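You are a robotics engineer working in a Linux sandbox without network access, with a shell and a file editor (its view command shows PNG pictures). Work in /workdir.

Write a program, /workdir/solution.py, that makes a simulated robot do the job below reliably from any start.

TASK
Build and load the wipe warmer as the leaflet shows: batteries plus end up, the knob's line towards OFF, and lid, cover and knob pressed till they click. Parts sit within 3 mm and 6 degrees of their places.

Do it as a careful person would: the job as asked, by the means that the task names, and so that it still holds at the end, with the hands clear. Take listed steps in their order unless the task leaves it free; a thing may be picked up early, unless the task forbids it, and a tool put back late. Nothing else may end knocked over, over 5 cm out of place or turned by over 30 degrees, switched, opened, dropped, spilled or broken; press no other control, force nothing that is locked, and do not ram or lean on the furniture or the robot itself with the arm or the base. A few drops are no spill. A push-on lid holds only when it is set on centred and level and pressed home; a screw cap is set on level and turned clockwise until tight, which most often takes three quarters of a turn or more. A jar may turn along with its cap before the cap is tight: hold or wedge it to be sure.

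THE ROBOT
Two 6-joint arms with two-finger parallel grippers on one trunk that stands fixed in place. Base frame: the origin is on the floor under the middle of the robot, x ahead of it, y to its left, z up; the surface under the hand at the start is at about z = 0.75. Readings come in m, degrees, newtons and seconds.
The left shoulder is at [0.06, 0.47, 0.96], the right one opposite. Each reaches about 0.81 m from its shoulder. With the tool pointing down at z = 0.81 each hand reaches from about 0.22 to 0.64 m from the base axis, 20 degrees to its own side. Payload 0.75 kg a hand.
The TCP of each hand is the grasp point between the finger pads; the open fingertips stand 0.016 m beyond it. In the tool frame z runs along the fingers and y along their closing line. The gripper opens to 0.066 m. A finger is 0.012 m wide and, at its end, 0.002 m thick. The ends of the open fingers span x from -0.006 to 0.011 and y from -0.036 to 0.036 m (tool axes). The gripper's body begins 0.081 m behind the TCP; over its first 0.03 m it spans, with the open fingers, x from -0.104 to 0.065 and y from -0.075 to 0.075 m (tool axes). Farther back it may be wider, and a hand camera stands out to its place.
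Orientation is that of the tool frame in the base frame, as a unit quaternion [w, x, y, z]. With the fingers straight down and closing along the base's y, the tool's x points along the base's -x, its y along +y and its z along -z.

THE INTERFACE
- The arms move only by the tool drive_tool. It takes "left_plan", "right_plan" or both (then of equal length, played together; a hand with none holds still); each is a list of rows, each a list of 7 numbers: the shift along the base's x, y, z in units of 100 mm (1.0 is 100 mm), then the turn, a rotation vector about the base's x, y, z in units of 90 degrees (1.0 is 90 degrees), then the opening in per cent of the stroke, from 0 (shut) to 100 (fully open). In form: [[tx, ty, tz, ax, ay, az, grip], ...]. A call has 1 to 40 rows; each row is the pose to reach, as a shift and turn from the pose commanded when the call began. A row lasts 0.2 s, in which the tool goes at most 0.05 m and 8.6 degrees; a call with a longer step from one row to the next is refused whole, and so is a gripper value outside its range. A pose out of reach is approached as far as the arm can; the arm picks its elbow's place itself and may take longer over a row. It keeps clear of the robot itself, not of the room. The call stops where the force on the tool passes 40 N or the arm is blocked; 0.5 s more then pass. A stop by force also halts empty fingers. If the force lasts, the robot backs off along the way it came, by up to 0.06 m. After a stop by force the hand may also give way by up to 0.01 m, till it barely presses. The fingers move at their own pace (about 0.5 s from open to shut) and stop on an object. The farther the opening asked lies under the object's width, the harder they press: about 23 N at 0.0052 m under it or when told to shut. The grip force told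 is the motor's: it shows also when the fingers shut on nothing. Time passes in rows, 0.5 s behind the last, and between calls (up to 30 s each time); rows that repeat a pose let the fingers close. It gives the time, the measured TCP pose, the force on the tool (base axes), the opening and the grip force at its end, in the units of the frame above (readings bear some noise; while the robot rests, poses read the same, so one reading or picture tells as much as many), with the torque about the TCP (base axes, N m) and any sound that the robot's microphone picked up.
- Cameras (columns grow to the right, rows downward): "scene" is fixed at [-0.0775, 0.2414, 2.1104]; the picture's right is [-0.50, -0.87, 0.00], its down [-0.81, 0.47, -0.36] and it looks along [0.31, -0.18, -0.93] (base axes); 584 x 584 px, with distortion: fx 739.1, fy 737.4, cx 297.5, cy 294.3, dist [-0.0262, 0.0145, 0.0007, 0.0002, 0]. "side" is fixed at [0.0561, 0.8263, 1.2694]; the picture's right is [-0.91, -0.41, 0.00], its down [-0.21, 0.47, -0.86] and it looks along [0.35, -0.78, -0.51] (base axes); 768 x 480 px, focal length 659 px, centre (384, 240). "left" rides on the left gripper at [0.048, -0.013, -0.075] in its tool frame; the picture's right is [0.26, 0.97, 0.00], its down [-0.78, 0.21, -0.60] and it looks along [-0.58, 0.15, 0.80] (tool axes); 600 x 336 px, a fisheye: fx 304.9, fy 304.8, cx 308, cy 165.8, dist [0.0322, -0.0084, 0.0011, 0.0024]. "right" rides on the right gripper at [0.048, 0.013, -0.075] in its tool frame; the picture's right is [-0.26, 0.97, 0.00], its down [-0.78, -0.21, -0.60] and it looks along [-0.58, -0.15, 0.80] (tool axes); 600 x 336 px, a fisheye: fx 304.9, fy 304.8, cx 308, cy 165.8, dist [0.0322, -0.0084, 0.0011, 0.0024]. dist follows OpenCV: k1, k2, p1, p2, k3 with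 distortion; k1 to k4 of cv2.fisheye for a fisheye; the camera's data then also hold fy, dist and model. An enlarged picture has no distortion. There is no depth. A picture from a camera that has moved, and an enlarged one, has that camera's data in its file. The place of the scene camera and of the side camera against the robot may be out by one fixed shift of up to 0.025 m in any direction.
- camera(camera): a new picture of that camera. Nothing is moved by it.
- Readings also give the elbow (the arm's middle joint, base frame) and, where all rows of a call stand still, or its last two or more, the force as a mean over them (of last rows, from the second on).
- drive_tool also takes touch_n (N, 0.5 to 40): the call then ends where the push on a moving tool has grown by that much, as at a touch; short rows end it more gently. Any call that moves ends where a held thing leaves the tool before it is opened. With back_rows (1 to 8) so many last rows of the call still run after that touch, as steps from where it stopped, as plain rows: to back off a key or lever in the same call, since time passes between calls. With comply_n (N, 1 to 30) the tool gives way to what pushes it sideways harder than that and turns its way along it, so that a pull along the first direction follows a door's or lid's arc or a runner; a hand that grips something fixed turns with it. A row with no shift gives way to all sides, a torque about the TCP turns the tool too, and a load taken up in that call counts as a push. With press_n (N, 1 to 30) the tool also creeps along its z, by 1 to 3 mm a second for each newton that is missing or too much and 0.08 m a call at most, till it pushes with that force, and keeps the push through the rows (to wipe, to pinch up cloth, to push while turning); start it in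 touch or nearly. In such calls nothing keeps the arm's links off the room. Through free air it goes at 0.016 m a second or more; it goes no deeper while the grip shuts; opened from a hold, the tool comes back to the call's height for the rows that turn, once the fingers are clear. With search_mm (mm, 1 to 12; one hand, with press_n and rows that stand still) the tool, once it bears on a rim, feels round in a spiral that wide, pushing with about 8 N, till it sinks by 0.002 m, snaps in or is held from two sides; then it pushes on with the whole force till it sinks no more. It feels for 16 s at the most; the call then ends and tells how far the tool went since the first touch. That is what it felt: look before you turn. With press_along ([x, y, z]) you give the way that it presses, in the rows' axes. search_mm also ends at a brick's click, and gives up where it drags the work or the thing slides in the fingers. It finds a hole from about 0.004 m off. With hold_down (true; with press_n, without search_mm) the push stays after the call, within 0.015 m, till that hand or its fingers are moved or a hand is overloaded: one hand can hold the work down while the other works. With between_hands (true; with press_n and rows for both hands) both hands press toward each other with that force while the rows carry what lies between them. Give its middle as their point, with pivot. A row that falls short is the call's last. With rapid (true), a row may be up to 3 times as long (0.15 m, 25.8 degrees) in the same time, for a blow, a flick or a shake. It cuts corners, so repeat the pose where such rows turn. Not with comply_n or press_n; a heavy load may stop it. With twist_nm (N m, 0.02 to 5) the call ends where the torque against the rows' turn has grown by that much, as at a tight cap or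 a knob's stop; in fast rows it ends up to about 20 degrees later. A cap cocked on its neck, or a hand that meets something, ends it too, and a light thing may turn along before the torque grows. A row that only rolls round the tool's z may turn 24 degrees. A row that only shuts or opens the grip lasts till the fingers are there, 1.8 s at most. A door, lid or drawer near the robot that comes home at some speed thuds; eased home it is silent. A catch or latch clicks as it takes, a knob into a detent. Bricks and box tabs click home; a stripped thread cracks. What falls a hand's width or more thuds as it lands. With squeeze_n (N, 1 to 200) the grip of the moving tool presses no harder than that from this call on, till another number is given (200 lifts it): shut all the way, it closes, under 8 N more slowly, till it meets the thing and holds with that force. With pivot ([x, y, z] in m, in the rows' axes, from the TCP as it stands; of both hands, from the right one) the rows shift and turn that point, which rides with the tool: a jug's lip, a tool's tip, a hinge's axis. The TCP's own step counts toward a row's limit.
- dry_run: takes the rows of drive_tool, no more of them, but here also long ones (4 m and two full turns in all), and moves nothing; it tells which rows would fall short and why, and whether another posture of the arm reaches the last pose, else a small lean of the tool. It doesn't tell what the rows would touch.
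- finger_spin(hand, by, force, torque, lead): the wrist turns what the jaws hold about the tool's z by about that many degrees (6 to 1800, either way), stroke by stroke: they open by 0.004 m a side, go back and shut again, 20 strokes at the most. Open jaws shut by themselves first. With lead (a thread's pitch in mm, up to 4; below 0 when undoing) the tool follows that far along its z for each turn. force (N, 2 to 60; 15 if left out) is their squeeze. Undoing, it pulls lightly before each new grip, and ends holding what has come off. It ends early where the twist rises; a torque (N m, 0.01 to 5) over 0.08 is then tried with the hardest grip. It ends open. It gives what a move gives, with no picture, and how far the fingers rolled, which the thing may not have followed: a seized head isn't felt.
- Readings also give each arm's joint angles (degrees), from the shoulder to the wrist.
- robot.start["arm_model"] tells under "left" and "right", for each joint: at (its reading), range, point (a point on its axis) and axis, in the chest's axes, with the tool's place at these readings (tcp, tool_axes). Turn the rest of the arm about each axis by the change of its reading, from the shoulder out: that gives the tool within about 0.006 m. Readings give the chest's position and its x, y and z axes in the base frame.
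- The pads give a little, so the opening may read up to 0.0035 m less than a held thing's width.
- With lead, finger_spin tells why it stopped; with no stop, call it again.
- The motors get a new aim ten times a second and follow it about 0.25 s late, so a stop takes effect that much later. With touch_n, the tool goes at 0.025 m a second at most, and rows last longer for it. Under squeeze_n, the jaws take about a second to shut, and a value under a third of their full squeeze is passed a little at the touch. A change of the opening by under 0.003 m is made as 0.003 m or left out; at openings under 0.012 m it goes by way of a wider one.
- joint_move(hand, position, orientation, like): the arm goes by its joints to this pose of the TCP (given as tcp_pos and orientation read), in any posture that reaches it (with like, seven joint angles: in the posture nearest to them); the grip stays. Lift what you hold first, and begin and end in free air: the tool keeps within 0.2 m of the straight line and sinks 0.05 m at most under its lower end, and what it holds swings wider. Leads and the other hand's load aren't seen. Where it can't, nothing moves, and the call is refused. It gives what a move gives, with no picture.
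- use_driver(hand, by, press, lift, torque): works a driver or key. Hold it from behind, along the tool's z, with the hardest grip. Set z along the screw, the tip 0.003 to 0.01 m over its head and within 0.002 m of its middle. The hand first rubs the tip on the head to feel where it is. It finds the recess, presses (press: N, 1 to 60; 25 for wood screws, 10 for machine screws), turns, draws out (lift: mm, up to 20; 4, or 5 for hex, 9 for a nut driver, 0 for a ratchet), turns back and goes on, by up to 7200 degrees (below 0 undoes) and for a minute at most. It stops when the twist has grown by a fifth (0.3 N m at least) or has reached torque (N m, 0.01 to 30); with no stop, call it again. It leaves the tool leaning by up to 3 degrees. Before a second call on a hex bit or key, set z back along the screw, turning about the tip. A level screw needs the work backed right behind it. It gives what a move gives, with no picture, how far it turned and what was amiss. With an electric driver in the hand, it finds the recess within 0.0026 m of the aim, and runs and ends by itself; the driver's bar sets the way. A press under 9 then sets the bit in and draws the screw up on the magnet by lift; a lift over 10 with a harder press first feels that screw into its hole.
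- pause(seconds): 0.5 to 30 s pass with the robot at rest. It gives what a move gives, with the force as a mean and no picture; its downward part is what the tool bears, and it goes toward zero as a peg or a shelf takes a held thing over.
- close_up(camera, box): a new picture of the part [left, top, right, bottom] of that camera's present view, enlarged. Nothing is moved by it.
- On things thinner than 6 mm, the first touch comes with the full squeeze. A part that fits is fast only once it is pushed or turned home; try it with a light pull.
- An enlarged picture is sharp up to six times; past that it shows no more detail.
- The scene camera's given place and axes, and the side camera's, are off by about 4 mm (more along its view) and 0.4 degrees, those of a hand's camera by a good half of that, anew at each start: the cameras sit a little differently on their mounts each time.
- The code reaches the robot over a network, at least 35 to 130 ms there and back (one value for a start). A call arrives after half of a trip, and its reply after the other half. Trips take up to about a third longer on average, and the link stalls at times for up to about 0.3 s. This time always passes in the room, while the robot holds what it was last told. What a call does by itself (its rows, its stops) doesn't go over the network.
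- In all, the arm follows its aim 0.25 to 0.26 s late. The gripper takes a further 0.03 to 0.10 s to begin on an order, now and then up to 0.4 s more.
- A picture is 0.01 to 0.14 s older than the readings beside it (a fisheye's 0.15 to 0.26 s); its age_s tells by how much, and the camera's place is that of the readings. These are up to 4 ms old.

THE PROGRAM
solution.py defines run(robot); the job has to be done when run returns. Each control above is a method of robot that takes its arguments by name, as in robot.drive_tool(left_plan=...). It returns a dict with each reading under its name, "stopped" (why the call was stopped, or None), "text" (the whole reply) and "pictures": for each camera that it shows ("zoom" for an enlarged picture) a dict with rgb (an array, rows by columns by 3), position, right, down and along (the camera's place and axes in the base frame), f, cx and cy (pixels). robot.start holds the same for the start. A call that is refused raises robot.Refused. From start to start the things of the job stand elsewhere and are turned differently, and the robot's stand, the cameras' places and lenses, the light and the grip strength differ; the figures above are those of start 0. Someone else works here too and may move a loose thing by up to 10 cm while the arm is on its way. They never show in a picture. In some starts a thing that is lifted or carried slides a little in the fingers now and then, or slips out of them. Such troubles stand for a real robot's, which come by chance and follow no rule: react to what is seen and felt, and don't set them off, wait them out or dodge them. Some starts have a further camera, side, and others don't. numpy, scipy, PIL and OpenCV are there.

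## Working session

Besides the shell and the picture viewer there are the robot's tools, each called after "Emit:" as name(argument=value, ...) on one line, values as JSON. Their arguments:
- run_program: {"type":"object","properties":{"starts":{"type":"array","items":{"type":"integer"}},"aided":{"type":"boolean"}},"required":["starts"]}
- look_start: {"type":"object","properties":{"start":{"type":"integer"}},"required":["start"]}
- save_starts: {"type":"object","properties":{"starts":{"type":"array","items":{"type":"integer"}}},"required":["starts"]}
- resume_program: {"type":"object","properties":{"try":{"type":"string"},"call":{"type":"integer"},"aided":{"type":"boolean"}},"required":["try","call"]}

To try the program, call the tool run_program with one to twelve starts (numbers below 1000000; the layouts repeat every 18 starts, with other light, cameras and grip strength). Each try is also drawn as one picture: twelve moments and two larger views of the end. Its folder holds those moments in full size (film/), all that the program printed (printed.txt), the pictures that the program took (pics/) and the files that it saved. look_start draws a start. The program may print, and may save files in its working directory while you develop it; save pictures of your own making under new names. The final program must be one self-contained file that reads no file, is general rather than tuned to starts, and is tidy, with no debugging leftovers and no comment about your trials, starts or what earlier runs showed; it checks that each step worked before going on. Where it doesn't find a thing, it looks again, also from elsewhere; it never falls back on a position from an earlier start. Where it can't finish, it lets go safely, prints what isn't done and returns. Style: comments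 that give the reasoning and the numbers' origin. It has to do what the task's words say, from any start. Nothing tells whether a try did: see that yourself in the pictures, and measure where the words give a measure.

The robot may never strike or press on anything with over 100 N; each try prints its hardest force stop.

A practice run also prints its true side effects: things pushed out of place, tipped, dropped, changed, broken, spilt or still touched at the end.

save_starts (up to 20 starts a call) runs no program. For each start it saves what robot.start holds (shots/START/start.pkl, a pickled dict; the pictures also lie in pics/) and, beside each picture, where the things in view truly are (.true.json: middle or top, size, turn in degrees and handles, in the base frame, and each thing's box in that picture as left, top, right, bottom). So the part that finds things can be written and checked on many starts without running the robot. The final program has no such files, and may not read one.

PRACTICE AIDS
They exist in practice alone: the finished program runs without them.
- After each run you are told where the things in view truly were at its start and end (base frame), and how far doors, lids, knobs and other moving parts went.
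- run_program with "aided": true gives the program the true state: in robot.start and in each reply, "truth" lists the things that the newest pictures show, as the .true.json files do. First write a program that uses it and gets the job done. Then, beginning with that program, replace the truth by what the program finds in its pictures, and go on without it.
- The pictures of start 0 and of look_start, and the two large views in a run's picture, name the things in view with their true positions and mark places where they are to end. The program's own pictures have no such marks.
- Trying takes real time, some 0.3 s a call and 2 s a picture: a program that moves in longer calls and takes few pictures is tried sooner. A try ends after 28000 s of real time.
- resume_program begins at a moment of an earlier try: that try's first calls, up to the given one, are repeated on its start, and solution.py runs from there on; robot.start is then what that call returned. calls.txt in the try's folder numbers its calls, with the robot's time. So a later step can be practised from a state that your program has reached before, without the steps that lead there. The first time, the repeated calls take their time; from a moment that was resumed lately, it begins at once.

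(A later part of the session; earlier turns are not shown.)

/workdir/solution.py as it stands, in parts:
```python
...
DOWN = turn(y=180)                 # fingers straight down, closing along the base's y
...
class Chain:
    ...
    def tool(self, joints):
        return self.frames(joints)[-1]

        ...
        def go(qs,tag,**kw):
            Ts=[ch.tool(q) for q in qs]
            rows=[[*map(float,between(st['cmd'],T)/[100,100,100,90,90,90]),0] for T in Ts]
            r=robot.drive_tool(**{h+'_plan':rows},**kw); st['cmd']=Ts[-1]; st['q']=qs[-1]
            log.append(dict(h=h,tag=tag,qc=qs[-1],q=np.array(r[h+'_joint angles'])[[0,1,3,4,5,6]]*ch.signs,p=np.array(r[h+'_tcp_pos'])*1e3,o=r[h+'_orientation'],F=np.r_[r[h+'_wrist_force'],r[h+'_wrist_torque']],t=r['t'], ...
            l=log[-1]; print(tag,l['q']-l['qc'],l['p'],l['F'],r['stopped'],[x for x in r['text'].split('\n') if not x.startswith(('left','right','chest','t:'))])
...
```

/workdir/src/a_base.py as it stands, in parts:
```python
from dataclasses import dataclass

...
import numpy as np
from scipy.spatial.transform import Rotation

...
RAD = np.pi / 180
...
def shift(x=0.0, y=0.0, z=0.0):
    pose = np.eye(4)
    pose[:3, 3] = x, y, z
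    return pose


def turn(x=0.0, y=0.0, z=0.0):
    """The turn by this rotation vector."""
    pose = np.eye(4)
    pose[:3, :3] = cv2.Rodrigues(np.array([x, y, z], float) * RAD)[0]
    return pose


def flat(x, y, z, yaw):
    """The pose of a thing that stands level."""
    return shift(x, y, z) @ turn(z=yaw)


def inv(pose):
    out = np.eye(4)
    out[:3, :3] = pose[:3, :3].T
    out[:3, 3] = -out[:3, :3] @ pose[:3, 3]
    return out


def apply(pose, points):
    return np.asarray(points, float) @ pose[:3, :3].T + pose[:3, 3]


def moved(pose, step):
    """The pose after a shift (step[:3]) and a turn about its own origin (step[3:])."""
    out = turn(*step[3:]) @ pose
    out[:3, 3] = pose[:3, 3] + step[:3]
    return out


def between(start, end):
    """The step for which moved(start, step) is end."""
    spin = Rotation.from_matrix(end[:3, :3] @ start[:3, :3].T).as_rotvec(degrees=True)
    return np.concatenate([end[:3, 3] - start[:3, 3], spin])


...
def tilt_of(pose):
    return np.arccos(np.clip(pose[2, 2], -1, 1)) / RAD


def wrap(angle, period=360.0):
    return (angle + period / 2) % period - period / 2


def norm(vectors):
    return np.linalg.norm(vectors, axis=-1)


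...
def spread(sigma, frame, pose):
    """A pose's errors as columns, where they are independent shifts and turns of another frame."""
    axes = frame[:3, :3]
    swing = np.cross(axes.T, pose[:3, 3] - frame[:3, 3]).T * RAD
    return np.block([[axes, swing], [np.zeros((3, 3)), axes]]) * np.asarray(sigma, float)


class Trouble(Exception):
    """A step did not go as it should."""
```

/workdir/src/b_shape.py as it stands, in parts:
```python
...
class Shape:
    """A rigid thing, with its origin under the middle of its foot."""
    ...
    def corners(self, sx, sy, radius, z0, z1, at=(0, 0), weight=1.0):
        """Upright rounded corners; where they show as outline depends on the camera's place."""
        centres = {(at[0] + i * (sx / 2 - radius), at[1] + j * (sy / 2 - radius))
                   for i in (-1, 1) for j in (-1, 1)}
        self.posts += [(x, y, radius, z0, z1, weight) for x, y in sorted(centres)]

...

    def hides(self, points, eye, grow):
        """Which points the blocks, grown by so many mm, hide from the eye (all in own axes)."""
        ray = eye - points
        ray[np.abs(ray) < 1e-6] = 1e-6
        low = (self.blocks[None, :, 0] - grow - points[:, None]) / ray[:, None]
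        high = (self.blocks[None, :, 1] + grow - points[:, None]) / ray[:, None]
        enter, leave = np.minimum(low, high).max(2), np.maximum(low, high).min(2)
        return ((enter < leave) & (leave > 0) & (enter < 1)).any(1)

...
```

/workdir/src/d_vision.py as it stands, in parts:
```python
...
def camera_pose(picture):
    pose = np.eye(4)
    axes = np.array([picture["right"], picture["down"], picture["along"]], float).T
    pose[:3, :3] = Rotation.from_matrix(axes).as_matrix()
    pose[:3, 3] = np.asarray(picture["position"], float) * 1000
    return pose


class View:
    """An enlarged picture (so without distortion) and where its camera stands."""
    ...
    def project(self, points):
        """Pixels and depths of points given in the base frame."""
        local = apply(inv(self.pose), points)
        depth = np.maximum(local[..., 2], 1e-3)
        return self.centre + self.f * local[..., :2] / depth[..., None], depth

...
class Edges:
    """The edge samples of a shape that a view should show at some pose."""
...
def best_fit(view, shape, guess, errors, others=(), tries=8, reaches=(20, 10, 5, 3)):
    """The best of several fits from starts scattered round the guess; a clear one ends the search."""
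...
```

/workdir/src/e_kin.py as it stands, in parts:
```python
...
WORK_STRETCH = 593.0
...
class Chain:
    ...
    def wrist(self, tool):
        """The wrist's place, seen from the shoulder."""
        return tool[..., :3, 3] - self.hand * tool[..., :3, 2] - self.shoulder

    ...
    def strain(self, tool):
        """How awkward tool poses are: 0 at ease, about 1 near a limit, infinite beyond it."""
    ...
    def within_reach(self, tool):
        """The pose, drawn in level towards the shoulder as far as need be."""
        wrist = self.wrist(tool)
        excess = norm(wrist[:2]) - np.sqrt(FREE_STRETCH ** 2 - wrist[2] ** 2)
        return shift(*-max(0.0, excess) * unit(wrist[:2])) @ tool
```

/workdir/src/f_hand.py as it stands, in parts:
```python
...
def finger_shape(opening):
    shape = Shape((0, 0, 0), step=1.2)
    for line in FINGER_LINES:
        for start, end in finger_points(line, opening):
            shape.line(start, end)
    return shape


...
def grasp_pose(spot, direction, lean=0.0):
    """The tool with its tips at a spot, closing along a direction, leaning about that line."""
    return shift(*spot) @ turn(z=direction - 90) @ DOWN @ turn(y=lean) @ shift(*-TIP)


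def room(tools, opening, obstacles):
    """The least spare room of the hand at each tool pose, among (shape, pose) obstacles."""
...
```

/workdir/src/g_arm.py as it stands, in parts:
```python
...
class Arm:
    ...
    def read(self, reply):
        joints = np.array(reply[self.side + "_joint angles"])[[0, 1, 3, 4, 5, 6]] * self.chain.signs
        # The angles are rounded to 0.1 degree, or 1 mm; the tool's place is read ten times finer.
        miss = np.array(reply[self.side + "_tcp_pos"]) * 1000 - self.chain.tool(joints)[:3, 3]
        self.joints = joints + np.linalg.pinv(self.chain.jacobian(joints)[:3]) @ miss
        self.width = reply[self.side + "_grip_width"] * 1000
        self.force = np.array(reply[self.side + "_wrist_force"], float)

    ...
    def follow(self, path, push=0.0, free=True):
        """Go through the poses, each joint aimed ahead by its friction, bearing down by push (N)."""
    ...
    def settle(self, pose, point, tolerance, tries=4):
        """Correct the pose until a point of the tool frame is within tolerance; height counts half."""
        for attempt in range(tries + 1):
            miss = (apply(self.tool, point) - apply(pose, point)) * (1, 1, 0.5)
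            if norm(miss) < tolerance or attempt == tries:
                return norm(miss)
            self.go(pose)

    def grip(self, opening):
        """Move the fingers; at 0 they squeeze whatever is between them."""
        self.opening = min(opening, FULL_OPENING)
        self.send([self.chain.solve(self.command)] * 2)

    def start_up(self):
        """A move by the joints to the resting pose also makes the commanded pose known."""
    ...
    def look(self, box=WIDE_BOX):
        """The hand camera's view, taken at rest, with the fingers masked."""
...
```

```bash
cd /workdir && python3 - <<'E'
s=open('src/b_shape.py').read()
s=s.replace('''    def hides(self, points, eye, grow):''','''    def add(self, other, offset, weight=1.0):
        """Take in another shape, set at this offset."""
        edges = other.edges.copy()
        edges[:, :3] += offset
        edges[:, 11] *= weight
        self.edges = np.vstack([self.edges, edges])
        self.blocks = np.concatenate([self.blocks, other.blocks + offset])
        dx, dy, dz = offset
        self.posts += [(x + dx, y + dy, radius, z0 + dz, z1 + dz, share * weight)
                       for x, y, radius, z0, z1, share in other.posts]

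    def hides(self, points, eye, grow):''')
open('src/b_shape.py','w').write(s)
E
cat > src/h_bench.py <<'E'


# ----------------------------------------------------------------------------
# The bench: what stands where.
# ----------------------------------------------------------------------------

@dataclass(eq=False)
class Thing:
    kind: Kind
    pose: np.ndarray


class Bench:
    def __init__(self, robot):
        self.robot = robot
        self.table = 750.0
        self.housing = None
        self.things = []          # all else that stands loose: parts, trays and the leaflet
        self.seated = []          # (kind, place in the housing) of the parts that are in
        self.assembly = HOUSING.shape

    def seat(self, kind, place):
        """Count a part as in. From now on its edges help to find the housing."""
        self.seated.append((kind, place))
        self.assembly = Shape(HOUSING.shape.size)
        self.assembly.add(HOUSING.shape, np.zeros(3))
        for kind, place in self.seated:
            self.assembly.add(kind.shape, place, 1.0 if kind.clicks else 0.4)

    def obstacles(self, *apart):
        return [(self.assembly if thing is self.housing else thing.kind.shape, thing.pose)
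                for thing in [self.housing] + self.things if thing is not None and thing not in apart]

    def survey(self):
        reply = self.robot.close_up(camera="scene", box=[0, 0, 584, 584])
        view = View(reply["pictures"]["zoom"], camera_pose(reply["pictures"]["zoom"]))
        self.things = []
        rng = np.random.default_rng(1)
        for t in reply["truth"]:
            if t["name"] in NM:
                thing = Thing(NM[t["name"]], moved(tpose(t), np.r_[rng.normal(size=2) * 2 + (12, -9), 0, 0, 0, .4]))
                if thing.kind is HOUSING:
                    self.housing = thing
                else:
                    self.things.append(thing)
                if thing.kind in (HOUSING, TRAY):
                    pixel, depth = view.project(thing.pose[:3, 3])
                    half = 230 * view.f / depth
                    self.robot.close_up(camera="scene", box=[int(v) for v in np.clip(np.r_[pixel - half, pixel + half], 0, 584)])
        pickle.dump(reply["truth"], open("truth.pkl", "wb"))
E
cat > src/i_plan.py <<'E'


# ----------------------------------------------------------------------------
# Choosing the arm and the grasp. The housing stands at the edge of both arms'
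# reach, and a tool that leans outwards reaches farther. It leans only about
# the fingers' closing line, so that they stay flat on the part.
# ----------------------------------------------------------------------------

LEANS = np.arange(-32, 33, 4)
FINGER_GAP = 8.0      # each finger's distance from a part before it is gripped
PARTING_GAP = 3.5     # and after it is let go


@dataclass
class Grasp:
    arm: Arm
    pose: np.ndarray      # the tool in the part's frame
    width: float
    twist: float          # the part's turn against its seat; its symmetry makes that the same
    cost: float


def cramp(spare):
    """The cost of little spare room."""
    return np.where(spare > 0, np.maximum(0, 1 - spare / 8) ** 2, np.inf)


class Choices:
    """All the grasps of a part, with what they cost where it lies and at its seat."""

    def __init__(self, bench, part, seat, assembly):
        kind = self.kind = part.kind
        self.part, self.seat = part, seat
        self.grips = np.array([(direction + flip, width) for direction, width in kind.grips for flip in (0, 180)])
        # The fingertip is 9.4 mm wide, so a lean lowers one of its corners.
        self.poses = np.array([[grasp_pose((0, 0, kind.tips + 3 * abs(np.sin(lean * RAD))), direction, lean)
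                                for lean in LEANS] for direction in self.grips[:, 0]])
        around = bench.obstacles(part)
        self.at_part = cramp(np.array([
            room(part.pose @ poses, min(FULL_OPENING, width + 2 * FINGER_GAP), around)
            for poses, width in zip(self.poses, self.grips[:, 1])]))
        self.at_seat = (LEANS / 14) ** 2 + cramp(np.array([
            room(seat @ shift(z=kind.drop) @ poses, width + 2 * PARTING_GAP, assembly)
            for poses, width in zip(self.poses, self.grips[:, 1])]))
        self.twists = self.grips[:, None, 0] - self.grips[:, 0]

    def picking(self, arm):
        """Cost of taking the part, by grip at the seat, grip where it lies, and lean."""
        cost = arm.chain.strain(shift(z=10) @ self.part.pose @ self.poses) + self.at_part
        return np.where(np.abs(wrap(self.twists, self.kind.symmetry))[..., None] < 1, cost, np.inf)

    def costs(self, arm, housings):
        """Cost of the whole step, by pose of the housing, grip at the seat, and lean."""
        tools = housings[:, None, None] @ self.seat @ shift(z=self.kind.mouth + 4) @ self.poses
        return arm.chain.strain(tools) + self.at_seat + self.picking(arm).min(1)

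    def best(self, arms, housing):
        costs = np.array([self.costs(arm, housing[None])[0] for arm in arms])
        side, at_seat, lean = np.unravel_index(costs.argmin(), costs.shape)
        at_part = self.picking(arms[side])[at_seat, :, lean].argmin()
        return Grasp(arms[side], self.poses[at_part, lean], self.grips[at_part, 1],
                     self.twists[at_seat, at_part], costs.min())
E
cat > src/k_job.py <<'E'


# ----------------------------------------------------------------------------
# The job.
# ----------------------------------------------------------------------------

CLEAR_HEIGHT = 108.0     # over the table: the lid's handle, the highest thing, ends at 90


class Job:
    def __init__(self, robot):
        self.arms = [Arm(robot, "left"), Arm(robot, "right")]
        self.bench = Bench(robot)
        self.held = None         # the pose of the held part in the tool frame

    # -- Getting about -------------------------------------------------------

    def travel(self, arm, goal, hanging=0.0):
        """Up, across and down, with so many mm hanging under the fingertips."""
        for other in self.arms:
            if other is not arm and norm(between(other.tool, other.rest)[:3]) > 60 and goal is not arm.rest:
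                self.travel(other, other.rest)
        level = self.bench.table + CLEAR_HEIGHT + hanging
        stops = []
        for pose in (arm.tool, goal):
            rise = level - apply(pose, TIP)[2]
            if rise > 4:
                stops.append(shift(z=rise) @ pose)
        arm.go(*stops, goal)

    def viewpoint(self, arm, target, distance, spin=0.0, sway=0.0, least_lean=0):
        """A pose from which the hand camera sees the target clear of the fingers."""
        out = target - arm.chain.shoulder
        for lean in range(least_lean, 56, 4):
            pose = (flat(*target, np.arctan2(out[1], out[0]) / RAD) @ turn(y=-lean) @ turn(x=sway)
                    @ DOWN @ turn(z=spin) @ shift(*-arm.mount[:3, 3]) @ shift(0.1 * distance, 0, -distance))
            if norm(arm.chain.wrist(pose)) < WORK_STRETCH - 8:
                break
        return arm.chain.within_reach(pose)

    # -- Calibration ---------------------------------------------------------

    def find_mount(self, arm, view):
        """The camera sits a little differently at each start; the open fingers show how."""
        bare = copy.copy(view)
        bare.free, bare.pose = np.full_like(view.free, 255), arm.given_mount
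        return best_fit(bare, finger_shape(arm.width), np.eye(4), np.diag([2.5, 2.5, 3, 0.2, 0.2, 0.2]),
                        reaches=(12, 6, 3))

    def calibrate(self):
        bench = self.bench
        surveyed = bench.housing.pose
        sightings = []
        for arm in self.arms:
            mounts = []
            for distance, spin, sway, lean in ((260, 0, 0, 0), (230, 65, 12, 0), (250, 10, 0, 28), (210, -65, -12, 0)):
                self.travel(arm, self.viewpoint(arm, apply(bench.housing.pose, (0, 0, RIM_Z)), distance, spin, sway, lean))
                view = arm.look()
                mounts.append(self.find_mount(arm, view))
                known = any(seen_by is arm for seen_by, *_ in sightings)
                errors = spread((8, 8, 6, 2, 2, 2) if known else (20, 20, 8, 4, 4, 4), view.pose, bench.housing.pose)
                fit = best_fit(view, bench.assembly, bench.housing.pose, errors, tries=40, reaches=(24, 12, 6, 3))
                dev(view, 'cal', [(bench.assembly, fit.pose)], fit.score, fit.support, mounts[-1].score, mounts[-1].pose[:3, 3])  #DEV
                if fit.score > 0.6:
                    sightings.append((arm, arm.joints, view.pose, fit))
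                    steps = [between(np.eye(4), mount.pose) for mount in mounts]
                    arm.mount = inv(moved(np.eye(4), np.median(steps, axis=0))) @ arm.given_mount
                    self.adjust(sightings, surveyed)
        correction = shift(*(bench.housing.pose - surveyed)[:3, 3])
        for thing in bench.things:
            thing.pose = correction @ thing.pose
        bench.table = bench.housing.pose[2, 3]

    def adjust(self, sightings, surveyed):
        """The joint offsets and the housing's pose that explain all sightings best."""
        sigma = np.array([1, 1, 1.5, 4, 3, 4] * 2 + [20, 20, 2, 1])
        floor = np.diag([0.3, 0.3, 0.4, 0.12, 0.12, 0.12]) ** 2
        scales = [np.linalg.cholesky(np.linalg.inv(np.linalg.inv(fit.information + 1e-4 * np.eye(6)) + floor)).T
                  for *_, fit in sightings]

        def unpack(values):
            values = values * sigma
            return dict(zip(self.arms, (values[:6], values[6:12]))), moved(surveyed, np.insert(values[12:], 3, (0, 0)))

        def misses(values):
            offsets, housing = unpack(values)
            return np.concatenate([
                scale @ between(fit.pose, camera @ inv(arm.chain.tool(joints + offsets[arm]) @ arm.mount) @ housing)
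                for scale, (arm, joints, camera, fit) in zip(scales, sightings)] + [values])

        result = least_squares(misses, np.zeros(16), max_nfev=8)
        offsets, self.bench.housing.pose = unpack(result.x)
        for arm in self.arms:
            arm.offsets = offsets[arm]
        dev(None, 'adjust', None, result.x * sigma, norm(result.fun[:-16].reshape(-1, 6)))  #DEV
        return norm(result.fun[:-16].reshape(-1, 6)).max()

    # -- Looking closely -----------------------------------------------------

    def see_part(self, view, part, sigma, tries=12):
        fit = best_fit(view, part.kind.shape, part.pose, spread(sigma, part.pose, part.pose),
                       self.bench.obstacles(part), tries)
        dev(view, 'part', [(part.kind.shape, fit.pose)], fit.score, fit.support, between(part.pose, fit.pose))  #DEV
        if fit.score < 0.5:
            raise Trouble(f"the {part.kind.name} is not where it was expected")
        part.pose = fit.pose

    def see_held(self, view, arm, part, sigma):
        guess = arm.tool @ self.held
        fit = best_fit(view, part.kind.shape, guess, spread(sigma, arm.tool @ shift(*TIP), guess), reaches=(10, 5, 3), tries=4)
        dev(view, 'held', [(part.kind.shape, fit.pose)], fit.score, fit.support, between(self.held, inv(arm.tool) @ fit.pose))  #DEV
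        part.pose = fit.pose
        self.held = inv(arm.tool) @ fit.pose

    def see_housing(self, view, spot, sigma):
        bench, housing = self.bench, self.bench.housing
        fit = best_fit(view, bench.assembly, housing.pose, spread(sigma, housing.pose @ spot, housing.pose),
                       bench.obstacles(housing), reaches=(12, 6, 3), tries=4)
        dev(view, 'hous', [(bench.assembly, fit.pose)], fit.score, fit.support, between(housing.pose @ spot, fit.pose @ spot))  #DEV
        if fit.score < 0.45:
            raise Trouble("the housing is not where it was expected")
        housing.pose = fit.pose

    # -- One step ------------------------------------------------------------

    def pick(self, part, grasp):
        arm, kind = grasp.arm, part.kind
        arm.opening = FULL_OPENING
        self.travel(arm, shift(z=60) @ part.pose @ grasp.pose)
        self.see_part(arm.look(), part, (6, 6, 2, 0.5, 0.5, 3))
        goal = part.pose @ grasp.pose
        arm.opening = min(FULL_OPENING, grasp.width + 2 * FINGER_GAP)
        arm.go(shift(z=kind.shape.size[2] - kind.tips + 12) @ goal, goal, pace=10)
        miss = arm.settle(goal, TIP, 1.5, tries=2)
        self.held = inv(arm.tool) @ part.pose
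        self.held = shift(y=-apply(self.held, (0, 0, kind.tips))[1]) @ self.held
        arm.grip(0)
        dev(None, 'grip', None, miss, arm.width, between(goal, arm.tool))  #DEV
        if not -4.5 < arm.width - grasp.width < 2.5:
            raise Trouble(f"the fingers did not get the {kind.name}")
        arm.go(shift(z=60) @ goal, pace=15)
        self.see_held(arm.look(), arm, part, (1.5, 0.6, 1.5, 1, 2, 2))

    def insert(self, part, grasp, seat):
        arm, kind, housing = grasp.arm, part.kind, self.bench.housing
        seat = seat @ turn(z=grasp.twist)

        def over(height, aside=(0, 0)):
            return housing.pose @ seat @ shift(*aside, height) @ inv(self.held)

        def foot():
            return (inv(housing.pose @ seat) @ arm.tool @ self.held)[:3, 3]

        self.travel(arm, over(kind.mouth + 22), kind.tips)
        for gap, sigma in ((9, (3, 3, 2, 0.5, 0.5, 1)), (5, (1, 1, 1, 0.3, 0.3, 0.4))):
            view = arm.look()
            self.see_held(view, arm, part, (0.6, 0.3, 0.6, 0.4, 0.8, 0.5))
            self.see_housing(view, seat @ shift(z=kind.mouth), sigma)
            arm.go(over(kind.mouth + gap), pace=6)
        for hop in range(10):
            aside = 0.7 * np.sqrt(max(0, hop - 1)) * np.array([np.cos(2.4 * hop), np.sin(2.4 * hop)])
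            arm.settle(over(kind.mouth + 4, aside), self.held[:3, 3], 1.0)
            before = foot()
            arm.go(over(kind.mouth - 6, aside), pace=2.5, free=False)
            dev(None, 'hop', None, aside, before, foot(), arm.force, truth(self, kind))  #DEV
            if foot()[2] < kind.mouth - 3:
                break
        arm.heard = ""
        arm.go(over(kind.drop - (0 if kind.drop else 3)), pace=5, free=False)
        dev(None, 'down', None, foot(), arm.force, truth(self, kind))  #DEV
        if kind.clicks:
            for push in (8, 15, 22):
                arm.follow([arm.tool] * 3, push=push, free=False)
                dev(None, 'push', None, push, foot(), arm.force, truth(self, kind))  #DEV
                if "click" in arm.heard:
                    break
        arm.follow([arm.tool] * 2, free=False)
        arm.grip(grasp.width + 2 * PARTING_GAP)
        arm.go(shift(z=25) @ arm.tool, pace=10)
        part.pose = housing.pose @ seat

    def check(self, arm, part, seat):
        housing = self.bench.housing
        arm.go(shift(z=max(0, self.bench.table + CLEAR_HEIGHT - apply(arm.tool, TIP)[2])) @ arm.tool)
        arm.opening = FULL_OPENING
        top = seat @ shift(z=part.kind.shape.size[2])
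        self.travel(arm, self.viewpoint(arm, apply(housing.pose, (*seat[:2, 3], RIM_Z)), 160, arm.joints[5]))
        view = arm.look()
        own = inv(housing.pose) @ part.pose
        self.see_housing(view, top, (2, 2, 2, 0.5, 0.5, 1))
        part.pose = housing.pose @ own
        self.see_part(view, part, (1.5, 1.5, 4, 2, 2, 2), tries=4)
        miss = between(own, inv(housing.pose) @ part.pose)
        dev(None, 'check', None, miss, truth(self, part.kind))  #DEV
        self.bench.things.remove(part)
        self.bench.seat(part.kind, seat[:3, 3] + miss[:3])

    def do(self):
        for arm in self.arms:
            arm.start_up()
        bench = self.bench
        bench.survey()
        self.calibrate()
        for kind, seat in STEPS:
            options = [(Choices(bench, part, seat, [(bench.assembly, np.eye(4))]).best(self.arms, bench.housing.pose), part)
                       for part in bench.things if part.kind is kind]
            grasp, part = min(options, key=lambda option: option[0].cost)
            dev(None, '=====', None, kind.name, grasp.arm.side, grasp.cost, tilt_of(grasp.pose), grasp.width)  #DEV
            self.pick(part, grasp)
            self.insert(part, grasp, seat)
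            self.check(grasp.arm, part, seat)


def run(robot):
    robot = Spy(robot)  #DEV
    Job(robot).do()
E
cat > src/z_dev.py <<'E'


import pickle, time
np.set_printoptions(precision=1, suppress=True, linewidth=250)
NM={'warmer housing':HOUSING,'heater plate':HEATER,'twin tub':TUB,'wipe stack':STACK,'press plate':PLATE,'warmer lid':LID,'battery':BATTERY,'battery cover':COVER,'heat knob':KNOB,'parts tray':TRAY,'wipe warmer leaflet':LEAFLET}
DEV={'n':0,'t':0,'truth':{},'calls':0,'pics':0}
def tpose(t): return flat(t['centre'][0]*1e3,t['centre'][1]*1e3,t['foot_top_z'][0]*1e3,t['yaw'])@shift(y=-96*('leaflet' in t['name']))
class Spy:
    def __init__(s,r): s.r=r; s.start=r.start; s.Refused=r.Refused
    def __getattr__(s,name):
        def call(**kw):
            r=getattr(s.r,name)(**kw); DEV['calls']+=1; DEV['t']=r.get('t',DEV['t']); DEV['pics']+=name in('close_up','camera')
            if r.get('truth'): DEV['truth']=r['truth']
            extra=[x for x in r['text'].split('\n') if x and not x.startswith(('left_','right_','left joints','right joints','chest','t:','stops so far'))]
            if extra and name not in('close_up','camera'): print('   !!',DEV['calls'],extra)
            return r
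        return call
def truth(job,kind):
    T=DEV['truth']; H=[t for t in T if t['name']=='warmer housing']; P=[t for t in T if NM.get(t['name']) is kind]
    if not H or not P: return ''
    out=[np.r_[(inv(tpose(H[0]))@tpose(t))[:3,3],wrap(t['yaw']-H[0]['yaw']),t['tilt']] for t in P]
    return 'T'+' '.join(str(o) for o in out if norm(o[:2])<130)
def dev(view,tag,items,*info):
    name=''
    if view is not None:
        DEV['n']+=1; name='v%03d'%DEV['n']
        im=view.rgb[...,::-1].copy(); im[view.free==0,0]=90
        for s,p in items:
            for q in Edges(view,s,p).pixel: cv2.circle(im,tuple((q*16).astype(int)),10,(0,0,255),-1,cv2.LINE_AA,4)
        cv2.putText(im,name+tag,(5,20),0,.6,(0,255,255),2); cv2.imwrite(f'{name}_{tag}.jpg',im)
    print(' '.join(' '.join(['c%d'%DEV['calls'],'%.0fs'%DEV['t'],name,tag]+[('%.2f'%v if isinstance(v,(float,np.floating)) else str(v)) for v in info]).split()),flush=True)
E
sed -i 's/^from dataclasses import dataclass/import copy\nfrom dataclasses import dataclass/; s/^from scipy.spatial.transform/from scipy.optimize import least_squares\nfrom scipy.spatial.transform/' src/a_base.py
cat > build.sh <<'E'
#!/bin/bash
# build.sh [final]
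cd /workdir
if [ "$1" = final ]; then cat src/[a-y]_*.py | grep -v '#DEV' > solution.py; else cat src/[a-z]_*.py > solution.py; fi
python3 -c "import solution" 
E
chmod +x build.sh; ./build.sh
```

```text
(no output)
```

Emit:
run_program(starts=[15], aided=true)

```text
start 15: the program ran to its end; ended at 455 s after 265 calls; force stops 0; side effects: none; picture: runs/010_start15/film.png
truly, at the start (base frame, m): warmer housing middle [0.374, 0.023, 0.788], turned -38.0 degrees; heater plate middle [0.356, 0.365, 0.767], turned -95.0 degrees; twin tub middle [0.495, 0.352, 0.776], turned -95.0 degrees; wipe stack middle [0.345, 0.233, 0.769], turned -95.0 degrees; press plate middle [0.266, -0.413, 0.761], turned -97.0 degrees; wipe stack middle [0.484, 0.221, 0.769], turned -95.0 degrees; press plate middle [0.405, -0.431, 0.761], turned -97.0 degrees; battery middle [0.256, -0.222, 0.779], turned -97.0 degrees; battery middle [0.321, -0.23, 0.779], turned -97.0 degrees; warmer lid middle [0.425, -0.296, 0.77], turned -97.0 degrees; battery cover middle [0.278, -0.287, 0.764], turned -97.0 degrees; heat knob middle [0.27, -0.35, 0.763], turned -97.0 degrees; parts tray middle [0.347, -0.335, 0.757], turned -97.0 degrees; wipe warmer leaflet middle [0.646, -0.024, 0.883], turned -95.0 degrees; parts tray middle [0.421, 0.309, 0.757], turned -95.0 degrees
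truly, at the end (base frame, m): warmer housing middle [0.374, 0.023, 0.788], turned -38.0 degrees; heater plate middle [0.345, 0.047, 0.771], turned 142.0 degrees; twin tub middle [0.344, 0.046, 0.784], turned 142.0 degrees; wipe stack middle [0.371, 0.025, 0.781], turned 142.0 degrees; press plate middle [0.37, 0.025, 0.803], turned -38.0 degrees; wipe stack middle [0.317, 0.066, 0.781], turned 142.0 degrees; press plate middle [0.316, 0.068, 0.803], turned -39.0 degrees; battery middle [0.436, -0.019, 0.803], turned -99.0 degrees; battery middle [0.455, 0.005, 0.803], turned -88.0 degrees; warmer lid middle [0.344, 0.047, 0.824], turned -38.0 degrees; battery cover middle [0.445, -0.007, 0.824], turned -39.0 degrees; heat knob middle [0.411, -0.051, 0.823], turned -39.0 degrees; wipe warmer leaflet middle [0.646, -0.024, 0.883], turned -95.0 degrees; parts tray middle [0.347, -0.335, 0.757], turned -97.0 degrees; yellow bottle lid middle [0.788, 0.031, 0.907], turned to -0.0 degrees (shut 0.0, open 150.0); wet wipe middle [0.643, -0.299, 0.759], its own corners [[0.656, -0.281, 0.756], [0.693, -0.261, 0.753], [0.591, -0.341, 0.772], [0.598, -0.354, 0.75]], 27% lying open
truly, parts that move: yellow bottle lid turns from 0 (shut) to 150 (open) degrees: -0 at the start, -0 to -0 on the way, -0 at the end; navy bottle lid turns from 0 (shut) to 150 (open) degrees: -0 at the start, -0 to -0 on the way, -0 at the end
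] T[ 74.7 5.1 28. -61. 0. ] [ 75.4 33.5 65. -45. 1. ]
c213 374s down [-0.1 0. 8.4] [0.8 0.9 1.4] T[ 74.7 5.1 28. -61. 0. ] [ 75.5 34.9 37. -45. 1. ]
c219 381s v079 hous 0.84 311.50 [-0.5 0.1 0.3 -0.2 -0.1 -0.1]
c219 381s v080 part 0.97 53.60 [ 0.6 0.7 -3.4 -0.9 0.9 -0. ]
c219 381s check [-0. 0.9 -3.4 -1.3 0.2 -0. ] T[ 74.7 5.1 28. -61. 0. ] [ 74.9 35.7 28. -50. 0. ]
c219 381s ===== battery cover right 0.92 172.00 43
c221 385s v081 part 0.90 96.50 [-0.2 2.4 0.4 0.1 0.3 -0.4]
c225 392s grip 0.54 41.80 [-0.2 -0.1 0.2 0.1 -0. 0.2]
c227 394s v082 held 1.00 96.09 [ 0.9 0.1 -0.9 -0.1 -1.2 -0.3]
c229 399s v083 held 0.87 83.25 [ 0. -0.2 -0.1 0.1 0.2 -0. ]
c229 399s v084 hous 0.86 162.48 [-0.9 0.8 -0.6 0.2 -0.2 0.4]
c231 402s v085 held 0.82 79.81 [-0.1 0.1 0.2 0. -0. -0.2]
c231 402s v086 hous 0.91 146.61 [ 0.6 -0.2 0.5 0. -0. -0.1]
c233 405s hop [0. 0.] [0. 0.2 9. ] [0.4 0.1 1.2] [-0.9 -0.4 0.1] T[74.4 20.1 65. -1. 1. ]
c234 407s down [0.7 0.4 0.1] [-3. -3.3 7.3] T[75.2 20.7 65. -1. 1. ]
c235 408s push 8 [0.4 0.3 0.2] [3.3 3.2 8.9] T[75.2 20.7 65. -1. 1. ]
c236 410s push 15 [ 0.5 -0.1 -0.1] [ 0.4 -1.8 15.8] T[74.4 20.1 65. -1. 1. ]
   !! 237 ['heard: snap']
c237 411s push 22 [ 0.6 -0.1 -1. ] [ 3.2 2.3 21.8] T[74.4 20.1 64. -1. 0. ]
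c243 419s v087 hous 0.84 184.80 [-0. 0.5 0.4 -0.4 -0.1 -0.1]
c243 419s v088 part 0.97 96.02 [ 1.2 1.1 -3.7 1.4 -0.1 -0.7]
c243 419s check [ 0.2 1.6 -3.7 1.1 0.8 -0.7] T[74.4 20.1 64. -1. 0. ]
c243 419s ===== knob right 0.05 180.00 27
c245 424s v089 part 0.89 75.87 [-3.4 0.3 3.4 -0.2 -0.2 2.4]
c247 428s grip 0.63 27.00 [-0.9 -0.2 0.8 0.1 -0.1 0.1]
c249 430s v090 held 0.93 84.97 [-0.3 -0.1 1. -0.1 0.6 3. ]
c251 434s v091 held 0.97 87.72 [ 0.1 0.1 -0.4 -0. -0.2 0. ]
c251 434s v092 hous 0.84 208.54 [-0.8 0.2 1.1 0.3 -0.4 -0. ]
c253 437s v093 held 0.97 88.04 [ 0. -0. -0.1 -0. -0.1 0.1]
c253 437s v094 hous 0.85 193.74 [ 0. -0.2 0.1 0.1 -0.1 0. ]
c255 441s hop [0. 0.] [ 0.4 -0.1 15.9] [0.9 0.4 5.5] [ 0.9 -0.6 2. ] T[ 73.9 -36.1 71. -1. 2. ]
c256 442s down [ 0.8 0.4 -0.5] [2.3 0.4 4.7] T[ 74.7 -35.5 65. -1. 2. ]
c257 444s push 8 [ 0.9 0. -0.6] [-2. -2.8 6.3] T[ 74.7 -35.5 65. -1. 1. ]
c258 446s push 15 [ 1. 0.4 -1. ] [ 4.3 3.2 16.5] T[ 74.7 -35.5 65. -1. 1. ]
   !! 259 ['heard: snap']
c259 447s push 22 [ 1.2 0.4 -1.9] [ 3.8 4.2 21.7] T[ 74.7 -35.5 64. -1. 0. ]
c265 454s v095 hous 0.88 329.89 [ 1.4 1. -0.4 0.1 0.4 0.1]
c265 454s v096 part 0.91 91.89 [ 0.2 -0.4 1.4 1.4 -1. 2. ]
c265 454s check [ 0.4 -0.1 1.4 1.8 0.1 2. ] T[ 74.7 -35.5 64. -1. 0. ]
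```

```bash
cd /workdir && wc -l src/*.py && cat build.sh
```

```text
   87 src/a_base.py
  135 src/b_shape.py
  202 src/c_parts.py
  153 src/d_vision.py
   87 src/e_kin.py
   64 src/f_hand.py
  150 src/g_arm.py
   50 src/h_bench.py
   62 src/i_plan.py
  216 src/k_job.py
   31 src/z_dev.py
 1237 total
#!/bin/bash
# build.sh [final]
cd /workdir
if [ "$1" = final ]; then cat src/[a-y]_*.py | grep -v '#DEV' > solution.py; else cat src/[a-z]_*.py > solution.py; fi
python3 -c "import solution" 
```

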